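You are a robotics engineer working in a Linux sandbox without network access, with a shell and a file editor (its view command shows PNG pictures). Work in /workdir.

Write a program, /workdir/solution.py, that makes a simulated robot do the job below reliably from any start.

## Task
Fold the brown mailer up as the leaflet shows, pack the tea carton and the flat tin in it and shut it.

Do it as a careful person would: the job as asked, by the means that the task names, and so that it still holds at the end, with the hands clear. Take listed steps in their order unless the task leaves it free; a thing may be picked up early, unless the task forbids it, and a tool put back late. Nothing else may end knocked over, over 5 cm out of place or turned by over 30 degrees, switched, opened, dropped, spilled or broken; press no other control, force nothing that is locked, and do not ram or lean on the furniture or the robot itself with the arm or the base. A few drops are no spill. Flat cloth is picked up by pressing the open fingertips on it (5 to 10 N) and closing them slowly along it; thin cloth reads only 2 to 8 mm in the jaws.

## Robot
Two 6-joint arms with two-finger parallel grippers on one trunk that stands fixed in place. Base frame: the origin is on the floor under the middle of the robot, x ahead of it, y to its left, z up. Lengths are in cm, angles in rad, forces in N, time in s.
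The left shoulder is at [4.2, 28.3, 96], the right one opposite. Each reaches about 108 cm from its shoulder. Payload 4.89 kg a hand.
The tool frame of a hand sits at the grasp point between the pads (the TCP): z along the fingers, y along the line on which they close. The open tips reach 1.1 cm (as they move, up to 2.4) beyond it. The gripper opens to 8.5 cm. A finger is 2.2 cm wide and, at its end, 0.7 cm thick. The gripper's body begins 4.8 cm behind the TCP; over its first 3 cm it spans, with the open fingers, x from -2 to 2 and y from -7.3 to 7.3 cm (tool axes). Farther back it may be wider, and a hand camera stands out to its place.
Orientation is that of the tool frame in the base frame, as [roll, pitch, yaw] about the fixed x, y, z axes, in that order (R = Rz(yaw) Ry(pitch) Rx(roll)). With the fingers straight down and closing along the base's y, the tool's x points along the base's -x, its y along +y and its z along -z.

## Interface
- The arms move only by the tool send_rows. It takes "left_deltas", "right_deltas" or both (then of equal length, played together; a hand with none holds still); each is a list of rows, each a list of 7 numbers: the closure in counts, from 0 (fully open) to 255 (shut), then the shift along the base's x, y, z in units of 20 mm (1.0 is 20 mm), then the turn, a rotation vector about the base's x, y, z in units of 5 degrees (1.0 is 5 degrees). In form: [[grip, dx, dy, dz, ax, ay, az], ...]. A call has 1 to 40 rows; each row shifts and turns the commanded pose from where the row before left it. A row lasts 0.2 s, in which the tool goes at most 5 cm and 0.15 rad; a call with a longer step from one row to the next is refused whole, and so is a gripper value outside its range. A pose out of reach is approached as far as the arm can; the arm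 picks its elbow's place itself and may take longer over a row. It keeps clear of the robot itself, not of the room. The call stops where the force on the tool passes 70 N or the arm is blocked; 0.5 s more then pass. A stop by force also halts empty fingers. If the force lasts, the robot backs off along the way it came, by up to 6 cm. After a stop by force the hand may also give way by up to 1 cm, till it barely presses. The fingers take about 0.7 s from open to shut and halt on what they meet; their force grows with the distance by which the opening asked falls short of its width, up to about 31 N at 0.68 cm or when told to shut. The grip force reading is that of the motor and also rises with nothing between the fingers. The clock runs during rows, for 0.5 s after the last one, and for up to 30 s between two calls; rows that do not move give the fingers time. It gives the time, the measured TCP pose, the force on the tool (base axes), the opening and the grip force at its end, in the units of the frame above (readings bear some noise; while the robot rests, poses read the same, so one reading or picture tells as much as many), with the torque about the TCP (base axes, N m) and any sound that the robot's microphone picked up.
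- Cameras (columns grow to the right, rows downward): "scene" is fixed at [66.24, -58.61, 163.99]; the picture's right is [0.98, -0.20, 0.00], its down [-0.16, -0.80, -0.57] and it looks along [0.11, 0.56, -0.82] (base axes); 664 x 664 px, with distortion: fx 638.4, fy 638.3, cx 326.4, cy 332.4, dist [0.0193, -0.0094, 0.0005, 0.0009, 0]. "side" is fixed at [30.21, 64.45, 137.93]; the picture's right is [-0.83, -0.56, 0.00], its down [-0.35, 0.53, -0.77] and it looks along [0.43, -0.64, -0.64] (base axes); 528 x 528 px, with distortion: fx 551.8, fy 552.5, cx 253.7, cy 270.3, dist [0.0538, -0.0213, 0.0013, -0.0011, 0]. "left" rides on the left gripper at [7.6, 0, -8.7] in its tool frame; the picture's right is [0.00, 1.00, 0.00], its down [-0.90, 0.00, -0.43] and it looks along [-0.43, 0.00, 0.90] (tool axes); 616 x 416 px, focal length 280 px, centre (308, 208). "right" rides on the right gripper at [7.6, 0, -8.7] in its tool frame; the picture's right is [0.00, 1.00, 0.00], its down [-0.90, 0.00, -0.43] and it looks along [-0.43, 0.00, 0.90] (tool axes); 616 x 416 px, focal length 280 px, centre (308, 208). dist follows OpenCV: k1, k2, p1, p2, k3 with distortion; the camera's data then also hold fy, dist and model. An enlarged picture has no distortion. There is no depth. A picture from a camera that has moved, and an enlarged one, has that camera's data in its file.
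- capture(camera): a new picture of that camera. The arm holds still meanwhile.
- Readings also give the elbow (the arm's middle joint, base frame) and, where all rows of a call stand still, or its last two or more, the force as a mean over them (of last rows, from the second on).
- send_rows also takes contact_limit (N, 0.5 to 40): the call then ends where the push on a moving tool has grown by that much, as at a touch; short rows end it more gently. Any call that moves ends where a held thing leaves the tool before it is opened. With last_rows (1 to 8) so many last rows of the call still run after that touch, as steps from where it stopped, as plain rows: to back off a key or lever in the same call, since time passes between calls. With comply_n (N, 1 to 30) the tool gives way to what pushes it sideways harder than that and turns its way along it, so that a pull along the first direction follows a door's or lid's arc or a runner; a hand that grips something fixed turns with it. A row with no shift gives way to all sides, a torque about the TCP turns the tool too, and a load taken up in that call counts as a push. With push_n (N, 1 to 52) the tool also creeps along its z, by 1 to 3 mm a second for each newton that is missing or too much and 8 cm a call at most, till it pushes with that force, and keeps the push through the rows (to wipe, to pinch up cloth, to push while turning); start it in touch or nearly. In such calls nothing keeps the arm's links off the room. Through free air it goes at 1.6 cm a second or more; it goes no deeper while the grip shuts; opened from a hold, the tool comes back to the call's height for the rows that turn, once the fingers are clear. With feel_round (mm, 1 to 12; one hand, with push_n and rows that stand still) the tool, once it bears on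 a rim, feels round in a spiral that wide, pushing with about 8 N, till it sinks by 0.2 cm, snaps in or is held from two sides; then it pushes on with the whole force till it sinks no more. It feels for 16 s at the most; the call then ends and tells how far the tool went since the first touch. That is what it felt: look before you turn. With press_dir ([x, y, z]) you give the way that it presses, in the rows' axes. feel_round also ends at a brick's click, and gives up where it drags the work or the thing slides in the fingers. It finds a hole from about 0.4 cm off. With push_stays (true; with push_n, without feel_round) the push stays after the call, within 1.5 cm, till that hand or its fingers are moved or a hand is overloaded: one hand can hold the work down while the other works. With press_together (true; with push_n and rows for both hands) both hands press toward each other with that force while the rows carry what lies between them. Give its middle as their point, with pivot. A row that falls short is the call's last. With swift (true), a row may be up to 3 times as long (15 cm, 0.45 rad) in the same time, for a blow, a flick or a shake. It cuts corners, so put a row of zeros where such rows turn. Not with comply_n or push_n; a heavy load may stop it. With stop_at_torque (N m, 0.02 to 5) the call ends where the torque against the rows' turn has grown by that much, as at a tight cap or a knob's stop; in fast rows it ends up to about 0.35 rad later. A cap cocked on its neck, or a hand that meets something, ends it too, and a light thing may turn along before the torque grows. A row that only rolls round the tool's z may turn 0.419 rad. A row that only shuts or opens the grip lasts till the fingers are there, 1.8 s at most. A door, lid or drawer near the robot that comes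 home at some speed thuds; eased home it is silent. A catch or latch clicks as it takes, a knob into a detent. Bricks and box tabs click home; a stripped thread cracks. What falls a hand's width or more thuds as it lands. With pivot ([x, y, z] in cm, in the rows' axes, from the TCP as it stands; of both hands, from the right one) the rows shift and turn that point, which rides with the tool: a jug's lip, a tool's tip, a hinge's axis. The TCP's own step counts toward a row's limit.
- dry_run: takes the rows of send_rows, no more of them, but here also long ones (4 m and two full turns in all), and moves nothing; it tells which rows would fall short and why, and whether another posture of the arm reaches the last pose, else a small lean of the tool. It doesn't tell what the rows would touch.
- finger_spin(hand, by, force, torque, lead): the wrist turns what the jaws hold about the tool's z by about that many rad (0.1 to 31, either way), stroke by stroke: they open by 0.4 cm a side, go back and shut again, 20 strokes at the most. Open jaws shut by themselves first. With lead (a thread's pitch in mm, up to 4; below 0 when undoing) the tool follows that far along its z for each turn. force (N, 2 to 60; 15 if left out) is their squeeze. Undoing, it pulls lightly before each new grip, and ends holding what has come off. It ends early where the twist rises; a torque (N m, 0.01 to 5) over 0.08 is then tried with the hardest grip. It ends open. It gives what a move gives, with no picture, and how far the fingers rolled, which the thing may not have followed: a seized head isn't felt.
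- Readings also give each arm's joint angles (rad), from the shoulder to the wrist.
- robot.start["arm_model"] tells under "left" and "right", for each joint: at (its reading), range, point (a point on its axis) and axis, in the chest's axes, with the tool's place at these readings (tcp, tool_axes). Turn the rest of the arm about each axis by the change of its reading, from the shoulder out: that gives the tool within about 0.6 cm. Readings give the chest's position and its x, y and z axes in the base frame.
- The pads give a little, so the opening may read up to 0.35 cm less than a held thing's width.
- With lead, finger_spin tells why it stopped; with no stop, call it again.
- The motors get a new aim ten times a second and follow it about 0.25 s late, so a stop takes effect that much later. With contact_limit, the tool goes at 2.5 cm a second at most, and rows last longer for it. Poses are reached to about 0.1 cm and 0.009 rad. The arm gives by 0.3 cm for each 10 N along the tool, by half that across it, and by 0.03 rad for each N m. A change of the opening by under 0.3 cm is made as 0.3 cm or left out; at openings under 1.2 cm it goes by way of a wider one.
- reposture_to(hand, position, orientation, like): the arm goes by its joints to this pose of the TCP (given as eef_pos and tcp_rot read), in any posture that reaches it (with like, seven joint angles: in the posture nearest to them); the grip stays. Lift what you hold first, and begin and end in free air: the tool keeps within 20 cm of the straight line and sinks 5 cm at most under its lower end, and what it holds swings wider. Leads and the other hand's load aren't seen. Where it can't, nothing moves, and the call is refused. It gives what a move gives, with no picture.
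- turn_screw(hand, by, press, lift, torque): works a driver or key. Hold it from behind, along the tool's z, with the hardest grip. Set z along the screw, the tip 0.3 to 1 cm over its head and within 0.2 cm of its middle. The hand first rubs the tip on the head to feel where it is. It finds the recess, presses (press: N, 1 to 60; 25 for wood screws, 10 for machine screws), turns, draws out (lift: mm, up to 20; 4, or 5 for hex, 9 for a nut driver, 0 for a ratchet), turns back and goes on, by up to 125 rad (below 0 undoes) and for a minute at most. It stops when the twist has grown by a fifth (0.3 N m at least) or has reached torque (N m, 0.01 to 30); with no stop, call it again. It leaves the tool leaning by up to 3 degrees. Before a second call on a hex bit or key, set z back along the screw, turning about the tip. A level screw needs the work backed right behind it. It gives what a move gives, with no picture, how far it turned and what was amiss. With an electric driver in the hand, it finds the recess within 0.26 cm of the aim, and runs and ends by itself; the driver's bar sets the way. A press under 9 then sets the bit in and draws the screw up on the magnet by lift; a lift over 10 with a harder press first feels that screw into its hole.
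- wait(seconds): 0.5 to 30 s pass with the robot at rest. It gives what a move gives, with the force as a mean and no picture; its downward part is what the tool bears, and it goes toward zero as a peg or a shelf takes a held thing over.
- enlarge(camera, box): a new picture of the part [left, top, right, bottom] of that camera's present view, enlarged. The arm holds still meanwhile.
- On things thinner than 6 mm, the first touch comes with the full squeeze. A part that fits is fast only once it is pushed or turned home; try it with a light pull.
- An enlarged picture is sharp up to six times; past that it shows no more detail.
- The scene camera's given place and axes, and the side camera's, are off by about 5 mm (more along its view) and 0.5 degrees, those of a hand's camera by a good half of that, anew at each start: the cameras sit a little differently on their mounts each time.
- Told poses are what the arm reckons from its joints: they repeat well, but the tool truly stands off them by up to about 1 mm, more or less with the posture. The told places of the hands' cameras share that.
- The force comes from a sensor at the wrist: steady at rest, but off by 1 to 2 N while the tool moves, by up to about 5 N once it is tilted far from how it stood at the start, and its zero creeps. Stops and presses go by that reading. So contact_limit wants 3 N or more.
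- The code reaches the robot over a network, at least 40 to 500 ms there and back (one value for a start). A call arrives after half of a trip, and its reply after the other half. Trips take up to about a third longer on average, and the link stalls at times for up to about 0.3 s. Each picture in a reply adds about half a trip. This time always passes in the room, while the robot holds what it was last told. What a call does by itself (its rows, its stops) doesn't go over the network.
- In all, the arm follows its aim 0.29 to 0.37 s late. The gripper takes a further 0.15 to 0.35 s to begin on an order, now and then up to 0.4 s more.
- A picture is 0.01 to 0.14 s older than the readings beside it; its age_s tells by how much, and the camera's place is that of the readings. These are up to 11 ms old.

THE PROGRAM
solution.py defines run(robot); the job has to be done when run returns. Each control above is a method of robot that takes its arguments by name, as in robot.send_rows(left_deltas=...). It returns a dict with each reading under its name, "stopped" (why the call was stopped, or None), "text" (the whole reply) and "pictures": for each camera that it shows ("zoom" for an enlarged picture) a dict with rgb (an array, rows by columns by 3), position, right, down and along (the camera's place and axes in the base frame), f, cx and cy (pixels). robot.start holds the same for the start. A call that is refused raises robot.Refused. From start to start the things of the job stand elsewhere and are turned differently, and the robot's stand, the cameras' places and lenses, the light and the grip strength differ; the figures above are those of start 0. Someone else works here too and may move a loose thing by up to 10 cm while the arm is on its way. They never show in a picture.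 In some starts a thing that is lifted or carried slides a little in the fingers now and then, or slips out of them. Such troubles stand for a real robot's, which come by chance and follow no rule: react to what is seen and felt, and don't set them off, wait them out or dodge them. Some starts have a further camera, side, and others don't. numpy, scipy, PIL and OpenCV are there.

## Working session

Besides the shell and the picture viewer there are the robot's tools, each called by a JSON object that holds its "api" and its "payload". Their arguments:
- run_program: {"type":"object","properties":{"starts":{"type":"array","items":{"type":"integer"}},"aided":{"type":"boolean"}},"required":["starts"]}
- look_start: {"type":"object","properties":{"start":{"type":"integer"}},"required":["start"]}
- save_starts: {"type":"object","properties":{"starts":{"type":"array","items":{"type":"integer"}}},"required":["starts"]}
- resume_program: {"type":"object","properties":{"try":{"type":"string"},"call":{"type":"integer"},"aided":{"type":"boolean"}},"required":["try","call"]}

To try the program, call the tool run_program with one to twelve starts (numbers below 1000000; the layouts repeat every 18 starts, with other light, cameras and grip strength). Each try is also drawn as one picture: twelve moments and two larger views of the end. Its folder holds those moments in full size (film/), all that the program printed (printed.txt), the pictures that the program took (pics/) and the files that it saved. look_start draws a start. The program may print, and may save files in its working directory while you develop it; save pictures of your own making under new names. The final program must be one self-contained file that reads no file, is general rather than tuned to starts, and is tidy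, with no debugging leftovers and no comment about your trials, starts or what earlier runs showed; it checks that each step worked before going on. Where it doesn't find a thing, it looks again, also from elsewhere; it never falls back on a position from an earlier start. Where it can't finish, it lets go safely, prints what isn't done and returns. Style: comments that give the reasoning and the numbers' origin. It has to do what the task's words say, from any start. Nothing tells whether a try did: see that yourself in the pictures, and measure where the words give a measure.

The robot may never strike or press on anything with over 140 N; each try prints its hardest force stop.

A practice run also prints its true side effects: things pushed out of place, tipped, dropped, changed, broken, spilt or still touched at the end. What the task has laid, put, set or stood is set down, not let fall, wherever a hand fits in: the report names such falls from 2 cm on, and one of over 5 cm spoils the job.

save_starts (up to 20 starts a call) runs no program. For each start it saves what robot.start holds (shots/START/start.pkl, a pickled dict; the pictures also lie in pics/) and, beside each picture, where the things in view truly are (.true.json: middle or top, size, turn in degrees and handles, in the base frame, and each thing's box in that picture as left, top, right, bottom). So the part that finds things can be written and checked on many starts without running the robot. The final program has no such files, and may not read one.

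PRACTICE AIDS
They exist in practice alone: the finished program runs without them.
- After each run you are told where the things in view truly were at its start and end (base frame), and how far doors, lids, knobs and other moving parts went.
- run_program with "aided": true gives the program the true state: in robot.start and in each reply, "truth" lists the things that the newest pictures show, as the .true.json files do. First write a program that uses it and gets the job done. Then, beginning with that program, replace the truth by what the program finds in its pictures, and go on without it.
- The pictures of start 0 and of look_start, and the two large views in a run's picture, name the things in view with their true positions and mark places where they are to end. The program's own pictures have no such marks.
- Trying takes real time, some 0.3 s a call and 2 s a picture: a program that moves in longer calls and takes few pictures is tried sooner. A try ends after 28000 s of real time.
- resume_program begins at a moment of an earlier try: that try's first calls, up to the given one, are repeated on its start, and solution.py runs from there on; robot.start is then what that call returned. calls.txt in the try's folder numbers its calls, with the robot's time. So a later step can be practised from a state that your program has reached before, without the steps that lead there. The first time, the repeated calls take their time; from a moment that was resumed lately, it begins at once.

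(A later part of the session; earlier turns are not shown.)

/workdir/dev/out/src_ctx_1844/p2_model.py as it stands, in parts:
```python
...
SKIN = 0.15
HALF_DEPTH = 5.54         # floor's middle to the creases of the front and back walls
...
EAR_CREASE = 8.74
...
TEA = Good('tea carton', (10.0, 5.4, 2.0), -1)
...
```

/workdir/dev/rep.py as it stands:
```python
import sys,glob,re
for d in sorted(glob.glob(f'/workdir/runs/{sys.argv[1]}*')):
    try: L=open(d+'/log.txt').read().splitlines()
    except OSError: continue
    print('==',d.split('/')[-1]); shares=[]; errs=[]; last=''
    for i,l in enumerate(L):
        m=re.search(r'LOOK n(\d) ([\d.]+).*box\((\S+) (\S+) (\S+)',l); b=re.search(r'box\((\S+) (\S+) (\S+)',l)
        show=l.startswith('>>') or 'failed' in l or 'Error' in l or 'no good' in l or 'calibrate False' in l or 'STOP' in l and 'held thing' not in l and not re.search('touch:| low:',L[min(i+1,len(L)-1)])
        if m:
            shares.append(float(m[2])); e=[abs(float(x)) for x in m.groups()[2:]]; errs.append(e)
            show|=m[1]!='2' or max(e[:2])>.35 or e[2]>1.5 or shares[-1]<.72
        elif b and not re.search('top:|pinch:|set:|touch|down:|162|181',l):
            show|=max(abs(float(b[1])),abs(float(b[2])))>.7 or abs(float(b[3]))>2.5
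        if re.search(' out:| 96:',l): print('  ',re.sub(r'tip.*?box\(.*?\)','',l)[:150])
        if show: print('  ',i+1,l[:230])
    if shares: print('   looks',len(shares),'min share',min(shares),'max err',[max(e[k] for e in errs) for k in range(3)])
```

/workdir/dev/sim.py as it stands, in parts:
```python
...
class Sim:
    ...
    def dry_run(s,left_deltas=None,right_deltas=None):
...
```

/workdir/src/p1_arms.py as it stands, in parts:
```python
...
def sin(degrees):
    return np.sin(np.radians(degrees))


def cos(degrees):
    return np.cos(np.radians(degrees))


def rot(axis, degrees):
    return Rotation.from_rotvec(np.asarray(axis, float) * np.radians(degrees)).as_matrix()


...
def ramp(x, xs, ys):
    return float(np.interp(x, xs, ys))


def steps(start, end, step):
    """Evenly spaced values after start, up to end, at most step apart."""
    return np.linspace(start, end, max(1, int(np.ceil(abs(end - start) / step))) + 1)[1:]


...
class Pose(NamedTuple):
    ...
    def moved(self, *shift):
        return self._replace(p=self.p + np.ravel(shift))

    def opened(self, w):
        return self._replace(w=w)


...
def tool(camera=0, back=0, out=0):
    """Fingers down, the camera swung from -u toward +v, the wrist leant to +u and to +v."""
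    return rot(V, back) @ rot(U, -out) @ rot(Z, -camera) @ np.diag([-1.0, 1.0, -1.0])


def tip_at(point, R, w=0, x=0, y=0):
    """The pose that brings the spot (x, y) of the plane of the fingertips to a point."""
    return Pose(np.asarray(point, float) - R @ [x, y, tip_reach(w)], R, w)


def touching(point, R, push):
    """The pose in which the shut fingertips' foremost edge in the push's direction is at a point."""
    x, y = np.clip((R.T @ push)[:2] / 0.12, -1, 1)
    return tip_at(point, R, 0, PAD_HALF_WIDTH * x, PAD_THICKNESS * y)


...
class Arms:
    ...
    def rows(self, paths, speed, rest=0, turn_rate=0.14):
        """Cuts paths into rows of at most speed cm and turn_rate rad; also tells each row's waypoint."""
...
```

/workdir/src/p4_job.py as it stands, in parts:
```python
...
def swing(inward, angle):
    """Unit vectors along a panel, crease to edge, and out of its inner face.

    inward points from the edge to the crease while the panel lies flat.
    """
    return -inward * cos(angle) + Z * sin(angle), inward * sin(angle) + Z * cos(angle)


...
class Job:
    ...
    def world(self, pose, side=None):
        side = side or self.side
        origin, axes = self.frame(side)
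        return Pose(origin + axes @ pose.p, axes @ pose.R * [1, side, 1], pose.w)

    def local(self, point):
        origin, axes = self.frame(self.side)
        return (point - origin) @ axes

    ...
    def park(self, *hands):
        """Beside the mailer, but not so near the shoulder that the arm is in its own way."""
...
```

{"api": "run_program", "payload": {"starts": [54,61,63,67,70,59], "aided": true}}

```text
start 54: the program ran to its end; ended at 668 s after 302 calls; force stops 0; side effects: none; picture: runs/025_start54/film.png
truly, at the start (base frame, cm): brown mailer middle [70.8, -8.4, 74.1], turned -118.0 degrees; tea carton middle [76.5, 32.1, 75.0], turned 114.0 degrees; brown mailer inside top [71.2, -8.6, 74.3], turned -118.0 degrees; flat tin middle [72.8, -36.4, 74.9], turned -150.0 degrees; brown mailer right inner wall middle [61.9, -25.4, 74.1], turned to 0.0 degrees (shut 90.0, open 0.0); brown mailer right wall top middle [63.5, -22.4, 74.1], turned to 0.0 degrees (shut 90.0, open 0.0); brown mailer right outer wall middle [65.1, -19.3, 74.1], turned to -0.0 degrees (shut 90.0, open 0.0); brown mailer right back ear middle [73.2, -22.3, 74.1], turned to 0.0 degrees (shut 90.0, open 0.0); brown mailer right lid wing middle [81.3, -25.5, 74.1], turned to 0.0 degrees (shut 90.0, open 0.0); brown mailer right front ear middle [58.0, -14.4, 74.1], turned to -0.0 degrees (shut 90.0, open 0.0); brown mailer left front ear middle [68.4, 5.5, 74.1], turned to -0.0 degrees (shut 90.0, open 0.0); brown mailer back wall middle [78.5, -12.5, 74.1], turned to -0.0 degrees (shut 90.0, open 0.0); brown mailer left inner wall middle [79.7, 8.5, 74.1], turned to 0.0 degrees (shut 90.0, open 0.0); brown mailer left wall top middle [78.1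, 5.5, 74.1], turned to 0.0 degrees (shut 90.0, open 0.0); brown mailer left outer wall middle [76.5, 2.4, 74.1], turned to -0.0 degrees (shut 90.0, open 0.0); brown mailer lid middle [86.1, -16.4, 74.1], turned to -0.0 degrees (shut 90.0, open 0.0)
truly, at the end (base frame, cm): brown mailer middle [65.8, 0.1, 74.1], turned -91.0 degrees; tea carton middle [66.3, 1.0, 75.3], turned 91.0 degrees; brown mailer inside top [66.2, 0.1, 74.3], turned -91.0 degrees; flat tin middle [66.3, 0.1, 77.2], turned 180.0 degrees; brown mailer left wall top middle [65.9, 8.8, 80.5], turned to 88.6 degrees (shut 90.0, open 0.0); brown mailer right wall top middle [65.7, -8.7, 80.5], turned to 89.8 degrees (shut 90.0, open 0.0); brown mailer left front ear middle [62.8, 8.9, 77.2], turned to 89.5 degrees (shut 90.0, open 0.0); brown mailer left outer wall middle [65.9, 9.2, 77.3], turned to 89.6 degrees (shut 90.0, open 0.0); brown mailer right front ear middle [62.6, -8.6, 77.2], turned to 89.5 degrees (shut 90.0, open 0.0); brown mailer right outer wall middle [65.7, -9.0, 77.3], turned to 89.6 degrees (shut 90.0, open 0.0); brown mailer left inner wall middle [65.9, 8.5, 77.4], turned to 90.8 degrees (shut 90.0, open 0.0); brown mailer left lid wing middle [66.0, 8.0, 77.9], turned to 90.2 degrees (shut 90.0, open 0.0); brown mailer right inner wall middle [65.7, -8.3, 77.4], turned to 89.6 degrees (shut 90.0, open 0.0); brown mailer right lid wing middle [65.8, -7.8, 77.9], turned to 90.6 degrees (shut 90.0, open 0.0); brown mailer left back ear middle [69.0, 8.8, 77.1], turned to 89.5 degrees (shut 90.0, open 0.0); brown mailer right back ear middle [68.7, -8.7, 77.1], turned to 89.5 degrees (shut 90.0, open 0.0)
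truly, parts that move: brown mailer right inner wall turns from 90 (shut) to 0 (open) degrees: 0 at the start, 0 to 108.8 on the way, 89.6 at the end; brown mailer right wall top turns from 90 (shut) to 0 (open) degrees: 0 at the start, -0.5 to 99.2 on the way, 89.8 at the end; brown mailer right outer wall turns from 90 (shut) to 0 (open) degrees: -0 at the start, -0.3 to 90.1 on the way, 89.6 at the end; brown mailer right back ear turns from 90 (shut) to 0 (open) degrees: 0 at the start, -39.1 to 149.3 on the way, 89.5 at the end; brown mailer right lid wing turns from 90 (shut) to 0 (open) degrees: 0 at the start, 0 to 157.2 on the way, 90.6 at the end; brown mailer right front ear turns from 90 (shut) to 0 (open) degrees: -0 at the start, -28.2 to 146.9 on the way, 89.5 at the end; brown mailer left front ear turns from 90 (shut) to 0 (open) degrees: -0 at the start, -28.2 to 146.7 on the way, 89.5 at the end; brown mailer back wall turns from 90 (shut) to 0 (open) degrees: -0 at the start, -0 to 150.9 on the way, 91 at the end
The mailer is folded, packed and shut.

start 61: the program ran to its end; ended at 737 s after 302 calls; force stops 0; side effects: none; picture: runs/025_start61/film.png
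truly, at the start (base frame, cm): brown mailer middle [37.8, 2.3, 74.1], turned -123.0 degrees; tea carton middle [41.7, 30.8, 75.0], turned -50.0 degrees; brown mailer inside top [38.2, 2.1, 74.3], turned -123.0 degrees; flat tin middle [39.9, -29.5, 74.9], turned -163.0 degrees; brown mailer tuck flap middle [59.1, -11.7, 74.1], turned to -0.0 degrees (shut 90.0, open 0.0); brown mailer right lid wing middle [46.7, -15.8, 74.1], turned to 0.0 degrees (shut 90.0, open 0.0); brown mailer lid middle [52.3, -7.2, 74.1], turned to -0.0 degrees (shut 90.0, open 0.0); mailer leaflet middle [80.9, 9.4, 87.3], turned -89.0 degrees; brown mailer left inner wall middle [48.4, 18.3, 74.1], turned to 0.0 degrees (shut 90.0, open 0.0); brown mailer left lid wing middle [57.9, 1.4, 74.1], turned to 0.0 degrees (shut 90.0, open 0.0); brown mailer right back ear middle [38.9, -11.8, 74.1], turned to 0.0 degrees (shut 90.0, open 0.0); brown mailer back wall middle [45.1, -2.5, 74.1], turned to -0.0 degrees (shut 90.0, open 0.0); brown mailer left wall top middle [46.5, 15.4, 74.1], turned to 0.0 degrees (shut 90.0, open 0.0); brown mailer left back ear middle [51.1, 6.9, 74.1], turned to 0.0 degrees (shut 90.0, open 0.0); brown mailer left outer wall middle [44.6, 12.5, 74.1], turned to -0.0 degrees (shut 90.0, open 0.0); brown mailer left front ear middle [36.8, 16.3, 74.1], turned to -0.0 degrees (shut 90.0, open 0.0)
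truly, at the end (base frame, cm): brown mailer middle [46.9, -0.2, 74.1], turned -89.0 degrees; tea carton middle [47.2, 0.8, 75.3], turned -88.0 degrees; brown mailer inside top [47.3, -0.2, 74.3], turned -89.0 degrees; flat tin middle [47.4, 0.1, 77.2], turned -179.0 degrees; brown mailer right wall top middle [47.1, -9.0, 80.4], turned to 92.6 degrees (shut 90.0, open 0.0); brown mailer left wall top middle [46.8, 8.5, 80.5], turned to 88.7 degrees (shut 90.0, open 0.0); brown mailer right outer wall middle [47.1, -9.3, 77.3], turned to 89.6 degrees (shut 90.0, open 0.0); brown mailer right back ear middle [50.1, -8.9, 77.1], turned to 89.5 degrees (shut 90.0, open 0.0); brown mailer left outer wall middle [46.8, 8.9, 77.3], turned to 89.6 degrees (shut 90.0, open 0.0); brown mailer left back ear middle [49.8, 8.6, 77.1], turned to 89.5 degrees (shut 90.0, open 0.0); brown mailer right lid wing middle [47.2, -8.2, 77.9], turned to 90.5 degrees (shut 90.0, open 0.0); brown mailer right inner wall middle [47.1, -8.6, 77.3], turned to 86.8 degrees (shut 90.0, open 0.0); brown mailer right front ear middle [44.0, -9.0, 77.2], turned to 89.5 degrees (shut 90.0, open 0.0); brown mailer left lid wing middle [46.9, 7.7, 77.9], turned to 90.3 degrees (shut 90.0, open 0.0); brown mailer left inner wall middle [46.8, 8.2, 77.4], turned to 90.7 degrees (shut 90.0, open 0.0); brown mailer left front ear middle [43.7, 8.5, 77.2], turned to 89.5 degrees (shut 90.0, open 0.0)
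truly, parts that move: brown mailer tuck flap turns from 90 (shut) to 0 (open) degrees: -0 at the start, -0 to 111.3 on the way, 88.2 at the end; brown mailer right lid wing turns from 90 (shut) to 0 (open) degrees: 0 at the start, 0 to 157.5 on the way, 90.5 at the end; brown mailer lid turns from 90 (shut) to 0 (open) degrees: -0 at the start, -5 to 91.4 on the way, 91.4 at the end; brown mailer left inner wall turns from 90 (shut) to 0 (open) degrees: 0 at the start, 0 to 110 on the way, 90.7 at the end; brown mailer left lid wing turns from 90 (shut) to 0 (open) degrees: 0 at the start, 0 to 157.5 on the way, 90.3 at the end; brown mailer right back ear turns from 90 (shut) to 0 (open) degrees: 0 at the start, -29.2 to 148.8 on the way, 89.5 at the end; brown mailer back wall turns from 90 (shut) to 0 (open) degrees: -0 at the start, -0 to 148.5 on the way, 91.1 at the end; brown mailer left wall top turns from 90 (shut) to 0 (open) degrees: 0 at the start, -0.5 to 99.5 on the way, 88.7 at the end
The mailer is folded, packed and shut.

start 63: the program ran to its end; ended at 651 s after 281 calls; force stops 0; side effects: none; picture: runs/025_start63/film.png
truly, at the start (base frame, cm): brown mailer middle [34.8, -1.6, 74.1], turned -58.0 degrees; tea carton middle [34.4, 35.1, 75.0], turned -79.0 degrees; brown mailer inside top [35.1, -1.4, 74.3], turned -58.0 degrees; flat tin middle [37.5, -28.0, 74.9], turned 96.0 degrees; brown mailer right inner wall middle [44.8, -17.9, 74.1], turned to 0.0 degrees (shut 90.0, open 0.0); brown mailer right wall top middle [43.0, -15.0, 74.1], turned to 0.0 degrees (shut 90.0, open 0.0); brown mailer right back ear middle [47.9, -6.7, 74.1], turned to 0.0 degrees (shut 90.0, open 0.0); mailer leaflet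 middle [74.2, 9.0, 87.3], turned -87.0 degrees; brown mailer right outer wall middle [41.2, -12.1, 74.1], turned to -0.0 degrees (shut 90.0, open 0.0); brown mailer right lid wing middle [54.9, -1.3, 74.1], turned to 0.0 degrees (shut 90.0, open 0.0); brown mailer tuck flap middle [56.4, 11.7, 74.1], turned to -0.0 degrees (shut 90.0, open 0.0); brown mailer right front ear middle [33.4, -15.7, 74.1], turned to -0.0 degrees (shut 90.0, open 0.0); brown mailer back wall middle [42.2, 3.0, 74.1], turned to -0.0 degrees (shut 90.0, open 0.0); brown mailer left lid wing middle [44.0, 16.2, 74.1], turned to 0.0 degrees (shut 90.0, open 0.0); brown mailer lid middle [49.4, 7.4, 74.1], turned to -0.0 degrees (shut 90.0, open 0.0); green t-shirt middle [56.7, 60.2, 77.7], its own corners (two of the hem, then the upper outer ends) [[55.7, 51.9, 74.2], [53.9, 60.9, 74.2], [66.8, 61.9, 74.1], [49.2, 54.5, 74.1]], the middle of its top edge [63.6, 69.0, 74.7], 17% lying open
truly, at the end (base frame, cm): brown mailer middle [43.9, 3.3, 74.1], turned -90.0 degrees; tea carton middle [34.4, 35.1, 75.0], turned -79.0 degrees; brown mailer inside top [44.3, 3.3, 74.3], turned -90.0 degrees; flat tin middle [37.5, -28.0, 74.9], turned 96.0 degrees; brown mailer left lid wing middle [49.5, 13.6, 85.9], turned to 0.1 degrees (shut 90.0, open 0.0); brown mailer left wall top middle [43.9, 12.1, 80.5], turned to 90.1 degrees (shut 90.0, open 0.0); brown mailer right lid wing middle [49.5, -6.9, 85.9], turned to 0.7 degrees (shut 90.0, open 0.0); brown mailer left outer wall middle [43.9, 12.4, 77.3], turned to 89.6 degrees (shut 90.0, open 0.0); brown mailer left back ear middle [47.0, 12.1, 77.2], turned to 89.5 degrees (shut 90.0, open 0.0); brown mailer left inner wall middle [43.9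, 11.7, 77.4], turned to 89.2 degrees (shut 90.0, open 0.0); brown mailer tuck flap middle [49.5, 3.4, 94.0], turned to 0.8 degrees (shut 90.0, open 0.0); brown mailer left front ear middle [40.8, 12.1, 77.2], turned to 89.5 degrees (shut 90.0, open 0.0); brown mailer lid middle [49.5, 3.4, 85.8], turned to 0.6 degrees (shut 90.0, open 0.0); brown mailer right wall top middle [43.9, -5.4, 80.4], turned to 93.1 degrees (shut 90.0, open 0.0); brown mailer right outer wall middle [43.9, -5.8, 77.3], turned to 89.6 degrees (shut 90.0, open 0.0); brown mailer right back ear middle [47.1, -5.4, 77.2], turned to 89.5 degrees (shut 90.0, open 0.0)
truly, parts that move: brown mailer right inner wall turns from 90 (shut) to 0 (open) degrees: 0 at the start, 0 to 108.4 on the way, 86.3 at the end; brown mailer right wall top turns from 90 (shut) to 0 (open) degrees: 0 at the start, -0.5 to 99.4 on the way, 93.1 at the end; brown mailer right back ear turns from 90 (shut) to 0 (open) degrees: 0 at the start, -37.4 to 152.6 on the way, 89.5 at the end; brown mailer right outer wall turns from 90 (shut) to 0 (open) degrees: -0 at the start, -0.1 to 90.4 on the way, 89.6 at the end; brown mailer right lid wing turns from 90 (shut) to 0 (open) degrees: 0 at the start, 0 to 0.7 on the way, 0.7 at the end; brown mailer tuck flap turns from 90 (shut) to 0 (open) degrees: -0 at the start, -0 to 0.9 on the way, 0.8 at the end; brown mailer right front ear turns from 90 (shut) to 0 (open) degrees: -0 at the start, -37.8 to 148.7 on the way, 89.5 at the end; brown mailer back wall turns from 90 (shut) to 0 (open) degrees: -0 at the start, -0 to 150.4 on the way, 89.5 at the end
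lay_tea: the tea carton is out of reach
lay_tea: the tea carton is out of reach
lay_tea: the tea carton is out of reach
lay_tea: the tea carton is out of reach
lay_tea: the tea carton is out of reach
Giving up: the tea carton does not get into the mailer. Not done: pack the tea carton, pack the flat tin, shut the lid

start 67: the program ran to its end; ended at 702 s after 305 calls; force stops 0; side effects: none; picture: runs/025_start67/film.png
truly, at the start (base frame, cm): brown mailer middle [37.8, -13.1, 74.1], turned -113.0 degrees; tea carton middle [37.0, 27.4, 75.0], turned -23.0 degrees; brown mailer inside top [38.1, -13.2, 74.3], turned -113.0 degrees; flat tin middle [43.2, -38.3, 74.9], turned 48.0 degrees; brown mailer right lid wing middle [49.7, -29.3, 74.1], turned to 0.0 degrees (shut 90.0, open 0.0); brown mailer left back ear middle [50.0, -6.1, 74.1], turned to 0.0 degrees (shut 90.0, open 0.0); brown mailer left inner wall middle [45.2, 4.6, 74.1], turned to 0.0 degrees (shut 90.0, open 0.0); mailer leaflet middle [80.3, -4.9, 87.3], turned -94.0 degrees; brown mailer left wall top middle [43.9, 1.4, 74.1], turned to 0.0 degrees (shut 90.0, open 0.0); brown mailer left lid wing middle [57.7, -10.3, 74.1], turned to 0.0 degrees (shut 90.0, open 0.0); brown mailer right back ear middle [41.3, -26.7, 74.1], turned to 0.0 degrees (shut 90.0, open 0.0); brown mailer left outer wall middle [42.5, -1.8, 74.1], turned to -0.0 degrees (shut 90.0, open 0.0); brown mailer tuck flap middle [61.2, -23.0, 74.1], turned to -0.0 degrees (shut 90.0, open 0.0); brown mailer lid middle [53.7, -19.8, 74.1], turned to -0.0 degrees (shut 90.0, open 0.0); brown mailer right inner wall middle [30.3, -30.7, 74.1], turned to 0.0 degrees (shut 90.0, open 0.0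); brown mailer left front ear middle [34.2, 0.6, 74.1], turned to -0.0 degrees (shut 90.0, open 0.0)
truly, at the end (base frame, cm): brown mailer middle [47.5, -5.3, 74.1], turned -91.0 degrees; tea carton middle [47.8, -4.1, 75.3], turned 91.0 degrees; brown mailer inside top [47.9, -5.3, 74.3], turned -91.0 degrees; brown mailer right wall top middle [47.4, -14.1, 80.4], turned to 91.1 degrees (shut 90.0, open 0.0); brown mailer right outer wall middle [47.3, -14.4, 77.3], turned to 89.6 degrees (shut 90.0, open 0.0); brown mailer right lid wing middle [47.5, -13.2, 77.9], turned to 91.0 degrees (shut 90.0, open 0.0); brown mailer right inner wall middle [47.4, -13.7, 77.3], turned to 88.3 degrees (shut 90.0, open 0.0); green t-shirt middle [61.7, 50.3, 77.7], its own corners (two of the hem, then the upper outer ends) [[60.7, 41.9, 74.2], [58.9, 51.0, 74.2], [71.8, 51.9, 74.1], [54.2, 44.5, 74.1]], the middle of its top edge [68.6, 59.1, 74.7], 17% lying open; brown mailer lid middle [47.5, -5.3, 80.2], turned to 91.3 degrees (shut 90.0, open 0.0); brown mailer back wall middle [53.0, -5.4, 77.3], turned to 91.2 degrees (shut 90.0, open 0.0); brown mailer left wall top middle [47.6, 3.5, 80.5], turned to 90.0 degrees (shut 90.0, open 0.0); brown mailer left outer wall middle [47.6, 3.8, 77.3], turned to 89.6 degrees (shut 90.0, open 0.0); brown mailer tuck flap middle [42.2, -5.2, 77.2], turned to 88.3 degrees (shut 90.0, open 0.0); brown mailer front wall middle [41.9, -5.2, 77.3], turned to 89.2 degrees (shut 90.0, open 0.0); brown mailer left back ear middle [50.6, 3.4, 77.1], turned to 89.5 degrees (shut 90.0, open 0.0); brown mailer left inner wall middle [47.6, 3.1, 77.4], turned to 89.4 degrees (shut 90.0, open 0.0)
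truly, parts that move: brown mailer right lid wing turns from 90 (shut) to 0 (open) degrees: 0 at the start, 0 to 158.1 on the way, 91 at the end; brown mailer left back ear turns from 90 (shut) to 0 (open) degrees: 0 at the start, -33.1 to 151 on the way, 89.5 at the end; brown mailer left inner wall turns from 90 (shut) to 0 (open) degrees: 0 at the start, 0 to 107 on the way, 89.4 at the end; brown mailer left wall top turns from 90 (shut) to 0 (open) degrees: 0 at the start, -0.5 to 99 on the way, 90 at the end; brown mailer left lid wing turns from 90 (shut) to 0 (open) degrees: 0 at the start, 0 to 160.8 on the way, 92.7 at the end; brown mailer right back ear turns from 90 (shut) to 0 (open) degrees: 0 at the start, -33.1 to 149.4 on the way, 89.5 at the end; brown mailer left outer wall turns from 90 (shut) to 0 (open) degrees: -0 at the start, -0 to 90.4 on the way, 89.6 at the end; brown mailer tuck flap turns from 90 (shut) to 0 (open) degrees: -0 at the start, -0 to 108 on the way, 88.3 at the end
The mailer is folded, packed and shut.

start 70: the program ran to its end; ended at 272 s after 126 calls; force stops 0; side effects: none; picture: runs/025_start70/film.png
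truly, at the start (base frame, cm): brown mailer middle [35.0, -14.7, 74.1], turned -117.0 degrees; tea carton middle [36.0, 18.4, 75.0], turned -174.0 degrees; brown mailer inside top [35.4, -14.9, 74.3], turned -117.0 degrees; flat tin middle [36.7, -38.4, 74.9], turned -74.0 degrees; mailer leaflet middle [75.2, -10.9, 87.3], turned -91.0 degrees; brown mailer left inner wall middle [43.6, 2.4, 74.1], turned to 0.0 degrees (shut 90.0, open 0.0); brown mailer left wall top middle [42.1, -0.6, 74.1], turned to 0.0 degrees (shut 90.0, open 0.0); brown mailer left back ear middle [47.7, -8.5, 74.1], turned to 0.0 degrees (shut 90.0, open 0.0); brown mailer left lid wing middle [55.1, -13.3, 74.1], turned to 0.0 degrees (shut 90.0, open 0.0); brown mailer left outer wall middle [40.5, -3.8, 74.1], turned to -0.0 degrees (shut 90.0, open 0.0); brown mailer right lid wing middle [45.8, -31.6, 74.1], turned to 0.0 degrees (shut 90.0, open 0.0); brown mailer right back ear middle [37.6, -28.5, 74.1], turned to 0.0 degrees (shut 90.0, open 0.0); brown mailer right inner wall middle [26.4, -31.8, 74.1], turned to 0.0 degrees (shut 90.0, open 0.0); brown mailer right wall top middle [27.9, -28.7, 74.1], turned to 0.0 degrees (shut 90.0, open 0.0); brown mailer left front ear middle [32.4, -0.8, 74.1], turned to -0.0 degrees (shut 90.0, open 0.0); brown mailer right outer wall middle [29.5, -25.6, 74.1], turned to -0.0 degrees (shut 90.0, open 0.0)
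truly, at the end (base frame, cm): brown mailer middle [43.9, -9.3, 74.2], turned -90.0 degrees; tea carton middle [36.0, 18.4, 75.0], turned -174.0 degrees; brown mailer inside top [44.3, -9.3, 74.3], turned -90.0 degrees; flat tin middle [36.7, -38.4, 74.9], turned -74.0 degrees; brown mailer right lid wing middle [50.6, -19.5, 85.8], turned to 0.6 degrees (shut 90.0, open 0.0); brown mailer tuck flap middle [51.3, -9.3, 93.9], turned to 0.8 degrees (shut 90.0, open 0.0); brown mailer right inner wall middle [43.9, -28.4, 74.2], turned to 0.5 degrees (shut 90.0, open 0.0); brown mailer right back ear middle [47.3, -18.0, 77.4], turned to 88.8 degrees (shut 90.0, open 0.0); brown mailer right wall top middle [43.9, -25.0, 74.2], turned to -0.4 degrees (shut 90.0, open 0.0); brown mailer lid middle [50.6, -9.3, 85.8], turned to 1.4 degrees (shut 90.0, open 0.0); brown mailer right front ear middle [37.6, -20.3, 77.2], turned to -18.0 degrees (shut 90.0, open 0.0); brown mailer right outer wall middle [43.9, -21.5, 74.2], turned to 0.2 degrees (shut 90.0, open 0.0); green t-shirt middle [56.7, 45.3, 77.7], its own corners (two of the hem, then the upper outer ends) [[55.7, 36.9, 74.2], [53.9, 46.0, 74.2], [66.8, 46.9, 74.1], [49.2, 39.5, 74.1]], the middle of its top edge [63.6, 54.1, 74.7], 17% lying open; brown mailer back wall middle [49.8, -9.3, 77.3], turned to 83.7 degrees (shut 90.0, open 0.0); brown mailer front wall middle [38.3, -9.3, 77.3], turned to 89.3 degrees (shut 90.0, open 0.0); brown mailer left inner wall middle [43.9, 9.9, 74.2], turned to 0.4 degrees (shut 90.0, open 0.0)
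truly, parts that move: brown mailer left inner wall turns from 90 (shut) to 0 (open) degrees: 0 at the start, 0 to 0.5 on the way, 0.4 at the end; brown mailer left wall top turns from 90 (shut) to 0 (open) degrees: 0 at the start, -0.5 to 0 on the way, -0.4 at the end; brown mailer left back ear turns from 90 (shut) to 0 (open) degrees: 0 at the start, -27.8 to 1.4 on the way, -11.8 at the end; brown mailer left lid wing turns from 90 (shut) to 0 (open) degrees: 0 at the start, 0 to 0.1 on the way, 0.1 at the end; brown mailer left outer wall turns from 90 (shut) to 0 (open) degrees: -0 at the start, -0 to 2.7 on the way, -0 at the end; brown mailer right lid wing turns from 90 (shut) to 0 (open) degrees: 0 at the start, 0 to 0.6 on the way, 0.6 at the end; brown mailer right back ear turns from 90 (shut) to 0 (open) degrees: 0 at the start, -27.8 to 156.1 on the way, 88.8 at the end; brown mailer right inner wall turns from 90 (shut) to 0 (open) degrees: 0 at the start, 0 to 0.6 on the way, 0.5 at the end
fold_ears: the right hand does not get there
fold_ears: the right front ear is at -17 degrees
fold_ears: the right hand does not get there
fold_ears: the right front ear is at -17 degrees
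fold_ears: the right hand does not get there
fold_ears: the right front ear is at -17 degrees
Giving up: the right front ear does not stay folded. Not done: turn the ears in, roll and lock the side walls, pack the tea carton, pack the flat tin, shut the lid

start 59: the program ran to its end; ended at 670 s after 304 calls; force stops 0; side effects: none; picture: runs/025_start59/film.png
truly, at the start (base frame, cm): brown mailer middle [37.6, -1.0, 74.1], turned -62.0 degrees; tea carton middle [37.8, 32.9, 75.0], turned 33.0 degrees; brown mailer inside top [38.0, -0.8, 74.3], turned -62.0 degrees; flat tin middle [42.1, -40.8, 74.9], turned 17.0 degrees; brown mailer tuck flap middle [60.0, 11.2, 74.1], turned to -0.0 degrees (shut 90.0, open 0.0); green t-shirt middle [61.7, 50.2, 77.7], its own corners (two of the hem, then the upper outer ends) [[60.7, 41.9, 74.2], [58.9, 50.9, 74.2], [71.8, 51.9, 74.1], [54.2, 44.5, 74.1]], the middle of its top edge [68.6, 59.0, 74.7], 17% lying open; brown mailer left lid wing middle [47.9, 16.3, 74.1], turned to 0.0 degrees (shut 90.0, open 0.0); mailer leaflet middle [79.1, 1.3, 87.3], turned -84.0 degrees; brown mailer lid middle [52.8, 7.3, 74.1], turned to -0.0 degrees (shut 90.0, open 0.0); brown mailer right inner wall middle [46.8, -17.8, 74.1], turned to 0.0 degrees (shut 90.0, open 0.0); brown mailer right wall top middle [45.1, -14.8, 74.1], turned to 0.0 degrees (shut 90.0, open 0.0); brown mailer right outer wall middle [43.5, -11.7, 74.1], turned to -0.0 degrees (shut 90.0, open 0.0); brown mailer left back ear middle [39.8, 13.0, 74.1], turned to 0.0 degrees (shut 90.0, open 0.0); brown mailer right lid wing middle [57.7, -1.7, 74.1], turned to 0.0 degrees (shut 90.0, open 0.0); brown mailer right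 back ear middle [50.5, -6.7, 74.1], turned to 0.0 degrees (shut 90.0, open 0.0); brown mailer back wall middle [45.3, 3.2, 74.1], turned to -0.0 degrees (shut 90.0, open 0.0)
truly, at the end (base frame, cm): brown mailer middle [46.7, 0.0, 74.1], turned -90.0 degrees; tea carton middle [46.9, 1.0, 75.3], turned 92.0 degrees; brown mailer inside top [47.1, 0.0, 74.3], turned -90.0 degrees; flat tin middle [47.4, 0.1, 77.2], turned 1.0 degrees; brown mailer right wall top middle [46.8, -8.7, 80.5], turned to 89.4 degrees (shut 90.0, open 0.0); brown mailer left wall top middle [46.6, 8.8, 80.4], turned to 91.1 degrees (shut 90.0, open 0.0); green t-shirt middle [61.7, 50.2, 77.7], its own corners (two of the hem, then the upper outer ends) [[60.7, 41.9, 74.2], [58.9, 50.9, 74.2], [71.8, 51.9, 74.1], [54.2, 44.5, 74.1]], the middle of its top edge [68.6, 59.0, 74.7], 17% lying open; brown mailer right outer wall middle [46.8, -9.1, 77.3], turned to 89.6 degrees (shut 90.0, open 0.0); brown mailer left outer wall middle [46.6, 9.1, 77.3], turned to 89.6 degrees (shut 90.0, open 0.0); brown mailer right back ear middle [49.8, -8.7, 77.1], turned to 89.5 degrees (shut 90.0, open 0.0); brown mailer left back ear middle [49.7, 8.8, 77.1], turned to 89.5 degrees (shut 90.0, open 0.0); brown mailer right lid wing middle [46.9, -7.9, 77.9], turned to 89.1 degrees (shut 90.0, open 0.0); brown mailer right inner wall middle [46.8, -8.3, 77.4], turned to 89.9 degrees (shut 90.0, open 0.0); brown mailer left lid wing middle [46.8, 8.0, 77.9], turned to 90.2 degrees (shut 90.0, open 0.0); brown mailer left inner wall middle [46.6, 8.4, 77.3], turned to 88.3 degrees (shut 90.0, open 0.0); brown mailer right front ear middle [43.7, -8.7, 77.2], turned to 89.5 degrees (shut 90.0, open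 0.0)
truly, parts that move: brown mailer tuck flap turns from 90 (shut) to 0 (open) degrees: -0 at the start, -0 to 113.7 on the way, 88.3 at the end; brown mailer left lid wing turns from 90 (shut) to 0 (open) degrees: 0 at the start, 0 to 157.6 on the way, 90.2 at the end; brown mailer lid turns from 90 (shut) to 0 (open) degrees: -0 at the start, -4.6 to 91.3 on the way, 91.3 at the end; brown mailer right inner wall turns from 90 (shut) to 0 (open) degrees: 0 at the start, 0 to 110.1 on the way, 89.9 at the end; brown mailer right wall top turns from 90 (shut) to 0 (open) degrees: 0 at the start, -0.5 to 98.3 on the way, 89.4 at the end; brown mailer right outer wall turns from 90 (shut) to 0 (open) degrees: -0 at the start, -0 to 90.4 on the way, 89.6 at the end; brown mailer left back ear turns from 90 (shut) to 0 (open) degrees: 0 at the start, -33.7 to 152.5 on the way, 89.5 at the end; brown mailer right lid wing turns from 90 (shut) to 0 (open) degrees: 0 at the start, 0 to 158.1 on the way, 89.1 at the end
The mailer is folded, packed and shut.
```

```bash
cd /workdir; python dev/rep.py 025; ls runs/025_start70; sed -n 1,200p runs/025_start70/calls.txt | cut -c1-260 | sed -n 78,104p
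```

```text
== 025_start54
   507 l out:   ff0 tea(0.2 0.8 1.3 1.0 0.0) fla(7.2 -36.5 0.9 30.0 0.0)
   546 r out:   ff0 tea(0.3 -1.1 1.3 1.0 0.0) fla(0.3 -0.2 3.2 -1.0 0.0)
   658 l 96:  F=88
   88 >> The mailer is folded, packed and shut.
   looks 16 min share 0.8 max err [0.2, 0.2, 0.6]
== 025_start59
   13 106 r LOOK n2 0.71 2s: at(46.2 0.0 73.9 0.1) bw=45 fw=68 box(0.0 -0.1 -0.1 0.0) BW=46 FW=64
   506 l out:  LIW=88 ff0 tea(0.1 1.2 1.4 2.0 0.0) fla(-4.6 -40.7 1.0 17.0 0.0)
   546 r out:   ff0 tea(-0.0 -1.3 1.4 2.0 0.0) fla(0.4 -0.3 3.3 0.0 0.0)
   659 l 96:  F=88 LIW=88
   89 >> The mailer is folded, packed and shut.
   looks 16 min share 0.71 max err [0.2, 0.3, 0.7]
== 025_start61
   558 l out:  RWT=93 RIW=87 ff0 tea(-0.0 1.1 1.3 2.0 0.0) fla(-6.9 -29.3 0.9 17.0 0.0)
   601 r out:  RWT=93 RIW=87 ff0 tea(-0.0 -1.2 1.3 2.0 0.0) fla(0.2 -0.5 3.2 0.0 0.0)
   724 l 96:  F=88 RWT=93
   88 >> The mailer is folded, packed and shut.
   looks 16 min share 0.78 max err [0.3, 0.3, 0.7]
== 025_start63
   56 >> lay_tea: the tea carton is out of reach
   59 >> lay_tea: the tea carton is out of reach
   62 >> lay_tea: the tea carton is out of reach
   65 >> lay_tea: the tea carton is out of reach
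   68 >> lay_tea: the tea carton is out of reach
   70 >> Giving up: the tea carton does not get into the mailer. Not done: pack the tea carton, pack the flat tin, shut the lid
   looks 15 min share 0.77 max err [0.2, 0.2, 0.6]
== 025_start67
   537 l out:  RIW=88 ff0 tea(0.0 1.1 1.3 2.0 0.0) fla(-3.4 -33.1 0.9 -42.0 0.0)
   64 542 l LOOK n2 0.84 0s: at(46.8 -5.7 74.0 -0.6) bw=89 fw=88 lfe=85 lbe=87 rfe=86 rbe=82 box(-0.2 0.4 0.6 0.0) RIW=88
   577 r out:  RIW=88 ff0 tea(0.1 -1.6 1.3 2.0 0.0) fla(0.3 -0.3 3.2 0.0 0.0)
   81 639 l LOOK n2 0.82 1s: at(47.2 -5.7 74.0 -1.0) bw=92 fw=89 lfe=85 lbe=87 lw=89 rfe=86 rbe=82 rw=88 box(-0.3 0.4 0.0 0.0) RW=102 RIW=88
   691 l 96:  F=88 LW=93
   89 >> The mailer is folded, packed and shut.
   looks 16 min share 0.81 max err [0.3, 0.4, 0.7]
== 025_start70
   4    no good
   25 >> fold_ears: the right hand does not get there
   27 >> fold_ears: the right front ear is at -17 degrees
   28 >> fold_ears: the right hand does not get there
   30 >> fold_ears: the right front ear is at -17 degrees
   31 >> fold_ears: the right hand does not get there
   33 >> fold_ears: the right front ear is at -17 degrees
   34 >> Giving up: the right front ear does not stay folded. Not done: turn the ears in, roll and lock the side walls, pack the tea carton, pack the flat tin, shut the lid
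   looks 7 min share 0.83 max err [0.1, 0.2, 0.2]
calls.txt
film
film.png
log.txt
look00.pkl
look01.pkl
look02.pkl
look03.pkl
look04.pkl
look05.pkl
look06.pkl
look07.pkl
look08.pkl
look09.pkl
look10.pkl
look11.pkl
look12.pkl
look13.pkl
look14.pkl
look15.pkl
look16.pkl
look17.pkl
look18.pkl
look19.pkl
look20.pkl
look21.pkl
look22.pkl
look23.pkl
pics
printed.txt
solution.py
78 174.5 s send_rows
79 176.9 s send_rows
80 177.0 s capture
81 178.6 s send_rows
82 178.7 s capture
83 183.5 s send_rows
84 188.9 s send_rows
85 192.6 s wait
86 196.2 s send_rows
87 198.3 s send_rows
88 199.1 s send_rows
89 201.8 s send_rows
90 204.8 s send_rows
91 206.4 s send_rows
92 208.3 s send_rows
93 210.8 s send_rows
94 210.8 s capture
95 212.3 s send_rows
96 212.4 s capture
97 217.7 s send_rows
98 220.4 s send_rows
99 222.0 s send_rows
100 224.3 s send_rows
101 225.1 s send_rows
102 227.9 s send_rows
103 230.9 s send_rows
104 232.6 s send_rows
```

```bash
cd /workdir; cat dev/arms.py; grep -n "dry" runs/025_start63/calls.txt | cut -c1-400 | head; grep -n "def dry_run" -A22 dev/sim.py
```

```text
"""UR5e kinematics from arm_model, with rough capsules."""
import numpy as np
from scipy.spatial.transform import Rotation as Rot
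H=('left','right'); J=[0,1,3,4,5,6]
def rodr(a,t):
    K=np.array([[0,-a[2],a[1]],[a[2],0,-a[0]],[-a[1],a[0],0]]); return np.eye(3)+np.sin(t)*K+(1-np.cos(t))*K@K
def segdist(A,B):
    t=np.linspace(0,1,9)[:,None]; P=A[0]+t*(A[1]-A[0]); d=B[1]-B[0]; k=np.clip((P-B[0])@d/(d@d+1e-9),0,1)[:,None]
    return np.linalg.norm(P-B[0]-k*d,axis=1).min()-A[2]-B[2]
class Arms:
    def __init__(s,st):
        s.M={}; s.q={}; s.least={}
        for h in H:
            m=st['arm_model'][h]; ax=np.array(m['axis'])[J]; ax/=np.linalg.norm(ax,axis=1)[:,None]
            s.M[h]=dict(at=np.array(m['at'])[J],rng=np.array(m['range'])[J],pt=np.array(m['point'])[J]+[0,0,96],ax=ax,tcp=np.array(m['tcp'])+[0,0,96],R=Rot.from_matrix(np.array(m['tool_axes']).T).as_matrix()); s.q[h]=s.M[h]['at'].copy()
    def q7(s,h): return np.insert(s.q[h],2,0).round(3)
    def fk(s,h,q):
        m=s.M[h]; R=np.eye(3); t=np.zeros(3); P=[];A=[]
        for i in range(6):
            p=R@m['pt'][i]+t; a=R@m['ax'][i]; P.append(p); A.append(a); Q=rodr(a,q[i]-m['at'][i]); R=Q@R; t=Q@(t-p)+p
        return R@m['tcp']+t,R@m['R'],np.array(P),np.array(A)
    def ik(s,h,p,R,q):
        for i in range(30):
            c,Rc,P,A=s.fk(h,q); e=np.r_[(p-c)/30,Rot.from_matrix(R@Rc.T).as_rotvec()]
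            if np.abs(e).max()<3e-4: return q,True
            Jm=np.r_[np.cross(A,c-P).T/30,A.T]; d=np.linalg.solve(Jm.T@Jm+1e-4*np.eye(6),Jm.T@e); q=q+d*min(1,.4/np.abs(d).max())
        return q,False
    def caps(s,h,q,w=8.5):
        c,R,P,A=s.fk(h,q); n=P[1]-P[0]; n/=np.linalg.norm(n); T=lambda *x:c+R@np.array(x); d=P[5]-P[4]; d/=np.linalg.norm(d)
        k=P[4]-P[3]; k/=np.linalg.norm(k); y=5.8+w*.1
        return dict(upper=(P[1],P[2]+n*13.1,6),elbow=(P[2]-n*2,P[2]+n*15,6),fore=(P[2],P[3],4.5),w1=(P[3]-k*2,P[4],4.2),w2=(P[4]-d*2.5,P[5],4.2),w3=(P[5]-R[:,2]*2.5,T(0,0,-11.5),4.0),
            link=(T(0,-y+1.2,-6.5),T(0,y-1.2,-6.5),2.0),fa=(T(0,w/2+.5,1),T(0,y-1.2,-6),1.3),fb=(T(0,-w/2-.5,1),T(0,-y+1.2,-6),1.3),cam=(T(-3.5,0,-10.2),T(8,0,-10.2),2.2))
    def step(s,poses,w):
        out=[]; C={}
        for h in H:
            q,ok=s.ik(h,*poses[h],s.q[h]); r=s.M[h]['rng']
            if not ok: out.append((h+' reach',q.round(2)))
            for i in np.where((q<r[:,0]+.03)|(q>r[:,1]-.03))[0]: out.append((f'{h} limit {i}',q.round(2)))
            if abs(np.sin(q[4]))<.25: out.append((h+' singular',q.round(2)))
            s.q[h]=q; C[h]=c=s.caps(h,q,w[h])
            for k in('w1','w2','w3','cam','fore'):
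                if min(c[k][0][2],c[k][1][2])-c[k][2]<74.5: out.append((f'{h} {k} table',))
            for a in('upper','fore','elbow'):
                for b in('w3','cam','link'):
                    if segdist(c[b],c[a])<1: out.append((f'{h} self {a} {b}',))
        for a,A in C['left'].items():
            for b,B in C['right'].items():
                if np.linalg.norm(A[0]+A[1]-B[0]-B[1])<90:
                    d=min(segdist(A,B),segdist(B,A)) if np.linalg.norm(A[0]+A[1]-B[0]-B[1])<60 else segdist(A,B)
                    if d<1.5: out.append((f'near {a} {b}',round(d,1)))
        return out
204:204 518.1 s dry_run
205:205 518.4 s dry_run
220:220 545.1 s dry_run
221:221 545.4 s dry_run
236:236 572.5 s dry_run
237:237 572.7 s dry_run
252:252 600.2 s dry_run
253:253 600.4 s dry_run
268:268 627.0 s dry_run
269:269 627.2 s dry_run
212:    def dry_run(s,left_deltas=None,right_deltas=None):
213-        import copy
214-        rows={h:np.array(r,float) for h,r in zip(H,(left_deltas,right_deltas)) if r is not None}; A=copy.deepcopy(s.arms); cmd=dict(s.cmd); bad=[]
215-        for i in range(len(next(iter(rows.values())))):
216-            for k in range(8):
217-                for h,r in rows.items():
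218-                    p,R=cmd[h]; cmd[h]=(p+r[i,1:4]*2/8,Rot.from_rotvec(np.radians(r[i,4:]*5/8))*R)
219-                bad+=A.step({h:(p,R.as_matrix()) for h,(p,R) in cmd.items()},{h:s.width(h) for h in H})
220-        if bad: print('   dry run:',bad[0])
221-        return dict(text='would fall short' if bad else 'every row is in reach')
222-    def wait(s,seconds):
223-        for h in H: s.aim(h,*s.cmd[h],1)
224-        s.run(100)
225-        for h in H: s.aim(h,*s.cmd[h],.3)
226-        s.crease(3*(1-np.exp(-max(0,seconds-1.3)/3))); s.run(30); return s.reply()
227-    def contacts(s,least=.2):
228-        o={}; f=np.zeros(6)
229-        for i,c in enumerate(s.d.contact):
230-            mujoco.mj_contactForce(s.m,s.d,i,f); k=tuple(s.m.body(s.m.geom_bodyid[g]).name for g in c.geom); o[k]=o.get(k,0)+f[0]
231-        return {'-'.join(k):round(float(v),1) for k,v in o.items() if v>least and not(s.quiet and all(('wall' in n or 'ear' in n or n in('base','tea','flat')) for n in k) or s.quiet and k[0]=='front_wall' and k[1][-1]=='p' and v>25)}
232-    def solids(s):
233-        m,d=s.m,s.d
234-        if not hasattr(s,'hulls'):
```

```bash
cd /workdir; cat > /tmp/probe.py <<'E'

def run(robot):
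    import pickle
    j=Job(robot); a=j.arms; f=open('log.txt','w')
    def dry(tag,hand,poses):
        t=robot.dry_run(**a.rows({hand:poses},30,turn_rate=1)[0])['text']; f.write(f'{tag}: {t}\n'); f.flush()
    j.state.update(x=43.7,y=-9.3,z=74.,yaw=0); j.side=-1; j.park('left','right')
    up, inner = swing(U, 88); crease = np.array([-HALF_DEPTH, EAR_CREASE, SKIN]) + up * 1.7
    def pose(angle,b=-7,o=20):
        along, normal = V * cos(angle) + inner * sin(angle), inner * cos(angle) - V * sin(angle)
        R = tool(back=ramp(angle, [0, 60], [b, 0]), out=ramp(angle, [0, 100], [o, 35]))
        return touching(crease + along * 3.6 - normal * SKIN, R, normal)
    for d in ((2,9,12),(-2,4,3),(-1.8,0,.3),(0,0,0)):
        dry(f'ear {d}','right',[j.world(pose(-50).moved(d).moved(0,0,0))])
    j.state.update(x=43.9,y=3.3); j.side=1
    j.eyes.goods[TEA]=np.array([34.4,35.1,74,-79.]); 
    def gp(angle,z,w=7.8,lean=17,offset=3.2):
        middle, R = j.local(j.eyes.goods[TEA][:3]), tool(angle)
        return tip_at(middle + R[:, 0] * offset + Z * (2 - 1.3 + z), R @ rot(V, -lean), 5.4).opened(w)
    for ang in (79,-101):
        dry(f'tea way {ang}','left',[j.world(p) for p in [gp(x,14) for x in steps(80,ang,60)]+[gp(ang,7),gp(ang,0)]])
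        for z in (14,7,0): dry(f'tea {ang} {z}','left',[j.world(gp(ang,z))])
    f.write(str(a.reading['text'])+'\n'); f.write(str(robot.start['arm_model'])+'\n'); f.close()
E
cat src/p1_arms.py src/p2_model.py src/p3_vision.py src/p4_job.py /tmp/probe.py > solution.py
```

```text
(no output)
```

{"api": "run_program", "payload": {"starts": [70], "aided": true}}

```text
start 70: the program ran to its end; ended at 4 s after 13 calls; force stops 0; side effects: none; picture: runs/026_start70/film.png
truly, at the start (base frame, cm): brown mailer middle [35.0, -14.7, 74.1], turned -117.0 degrees; tea carton middle [36.0, 18.4, 75.0], turned -174.0 degrees; brown mailer inside top [35.4, -14.9, 74.3], turned -117.0 degrees; flat tin middle [36.7, -38.4, 74.9], turned -74.0 degrees; mailer leaflet middle [75.2, -10.9, 87.3], turned -91.0 degrees; brown mailer left inner wall middle [43.6, 2.4, 74.1], turned to 0.0 degrees (shut 90.0, open 0.0); brown mailer left wall top middle [42.1, -0.6, 74.1], turned to 0.0 degrees (shut 90.0, open 0.0); brown mailer left back ear middle [47.7, -8.5, 74.1], turned to 0.0 degrees (shut 90.0, open 0.0); brown mailer left lid wing middle [55.1, -13.3, 74.1], turned to 0.0 degrees (shut 90.0, open 0.0); brown mailer left outer wall middle [40.5, -3.8, 74.1], turned to -0.0 degrees (shut 90.0, open 0.0); brown mailer right lid wing middle [45.8, -31.6, 74.1], turned to 0.0 degrees (shut 90.0, open 0.0); brown mailer right back ear middle [37.6, -28.5, 74.1], turned to 0.0 degrees (shut 90.0, open 0.0); brown mailer right inner wall middle [26.4, -31.8, 74.1], turned to 0.0 degrees (shut 90.0, open 0.0); brown mailer right wall top middle [27.9, -28.7, 74.1], turned to 0.0 degrees (shut 90.0, open 0.0); brown mailer left front ear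 middle [32.4, -0.8, 74.1], turned to -0.0 degrees (shut 90.0, open 0.0); brown mailer right outer wall middle [29.5, -25.6, 74.1], turned to -0.0 degrees (shut 90.0, open 0.0)
truly, at the end (base frame, cm): brown mailer middle [35.0, -14.7, 74.1], turned -117.0 degrees; tea carton middle [36.0, 18.4, 75.0], turned -174.0 degrees; brown mailer inside top [35.4, -14.9, 74.3], turned -117.0 degrees; flat tin middle [36.7, -38.4, 74.9], turned -74.0 degrees; brown mailer right lid wing middle [45.8, -31.6, 74.1], turned to 0.0 degrees (shut 90.0, open 0.0); brown mailer lid middle [50.4, -22.5, 74.1], turned to -0.0 degrees (shut 90.0, open 0.0); brown mailer right back ear middle [37.6, -28.5, 74.1], turned to 0.0 degrees (shut 90.0, open 0.0); brown mailer tuck flap middle [57.7, -26.1, 74.1], turned to -0.0 degrees (shut 90.0, open 0.0); green t-shirt middle [56.7, 45.3, 77.7], its own corners (two of the hem, then the upper outer ends) [[55.7, 36.9, 74.2], [53.9, 46.0, 74.2], [66.8, 46.9, 74.1], [49.2, 39.5, 74.1]], the middle of its top edge [63.6, 54.1, 74.7], 17% lying open; brown mailer back wall middle [42.8, -18.6, 74.1], turned to -0.0 degrees (shut 90.0, open 0.0); brown mailer left lid wing middle [55.1, -13.3, 74.1], turned to 0.0 degrees (shut 90.0, open 0.0); brown mailer right outer wall middle [29.5, -25.6, 74.1], turned to -0.0 degrees (shut 90.0, open 0.0); brown mailer right wall top middle [27.9, -28.7, 74.1], turned to 0.0 degrees (shut 90.0, open 0.0); brown mailer right inner wall middle [26.4, -31.8, 74.1], turned to 0.0 degrees (shut 90.0, open 0.0); brown mailer left back ear middle [47.7, -8.5, 74.1], turned to 0.0 degrees (shut 90.0, open 0.0); brown mailer right front ear middle [22.3, -20.8, 74.1], turned to -0.0 degrees (shut 90.0, open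 0.0)
truly, parts that move: brown mailer left inner wall turns from 90 (shut) to 0 (open) degrees: 0 at the start, 0 to 0 on the way, 0 at the end; brown mailer left wall top turns from 90 (shut) to 0 (open) degrees: 0 at the start, 0 to 0 on the way, 0 at the end; brown mailer left back ear turns from 90 (shut) to 0 (open) degrees: 0 at the start, 0 to 0 on the way, 0 at the end; brown mailer left lid wing turns from 90 (shut) to 0 (open) degrees: 0 at the start, 0 to 0 on the way, 0 at the end; brown mailer left outer wall turns from 90 (shut) to 0 (open) degrees: -0 at the start, -0 to -0 on the way, -0 at the end; brown mailer right lid wing turns from 90 (shut) to 0 (open) degrees: 0 at the start, 0 to 0 on the way, 0 at the end; brown mailer right back ear turns from 90 (shut) to 0 (open) degrees: 0 at the start, 0 to 0 on the way, 0 at the end; brown mailer right inner wall turns from 90 (shut) to 0 (open) degrees: 0 at the start, 0 to 0 on the way, 0 at the end
```

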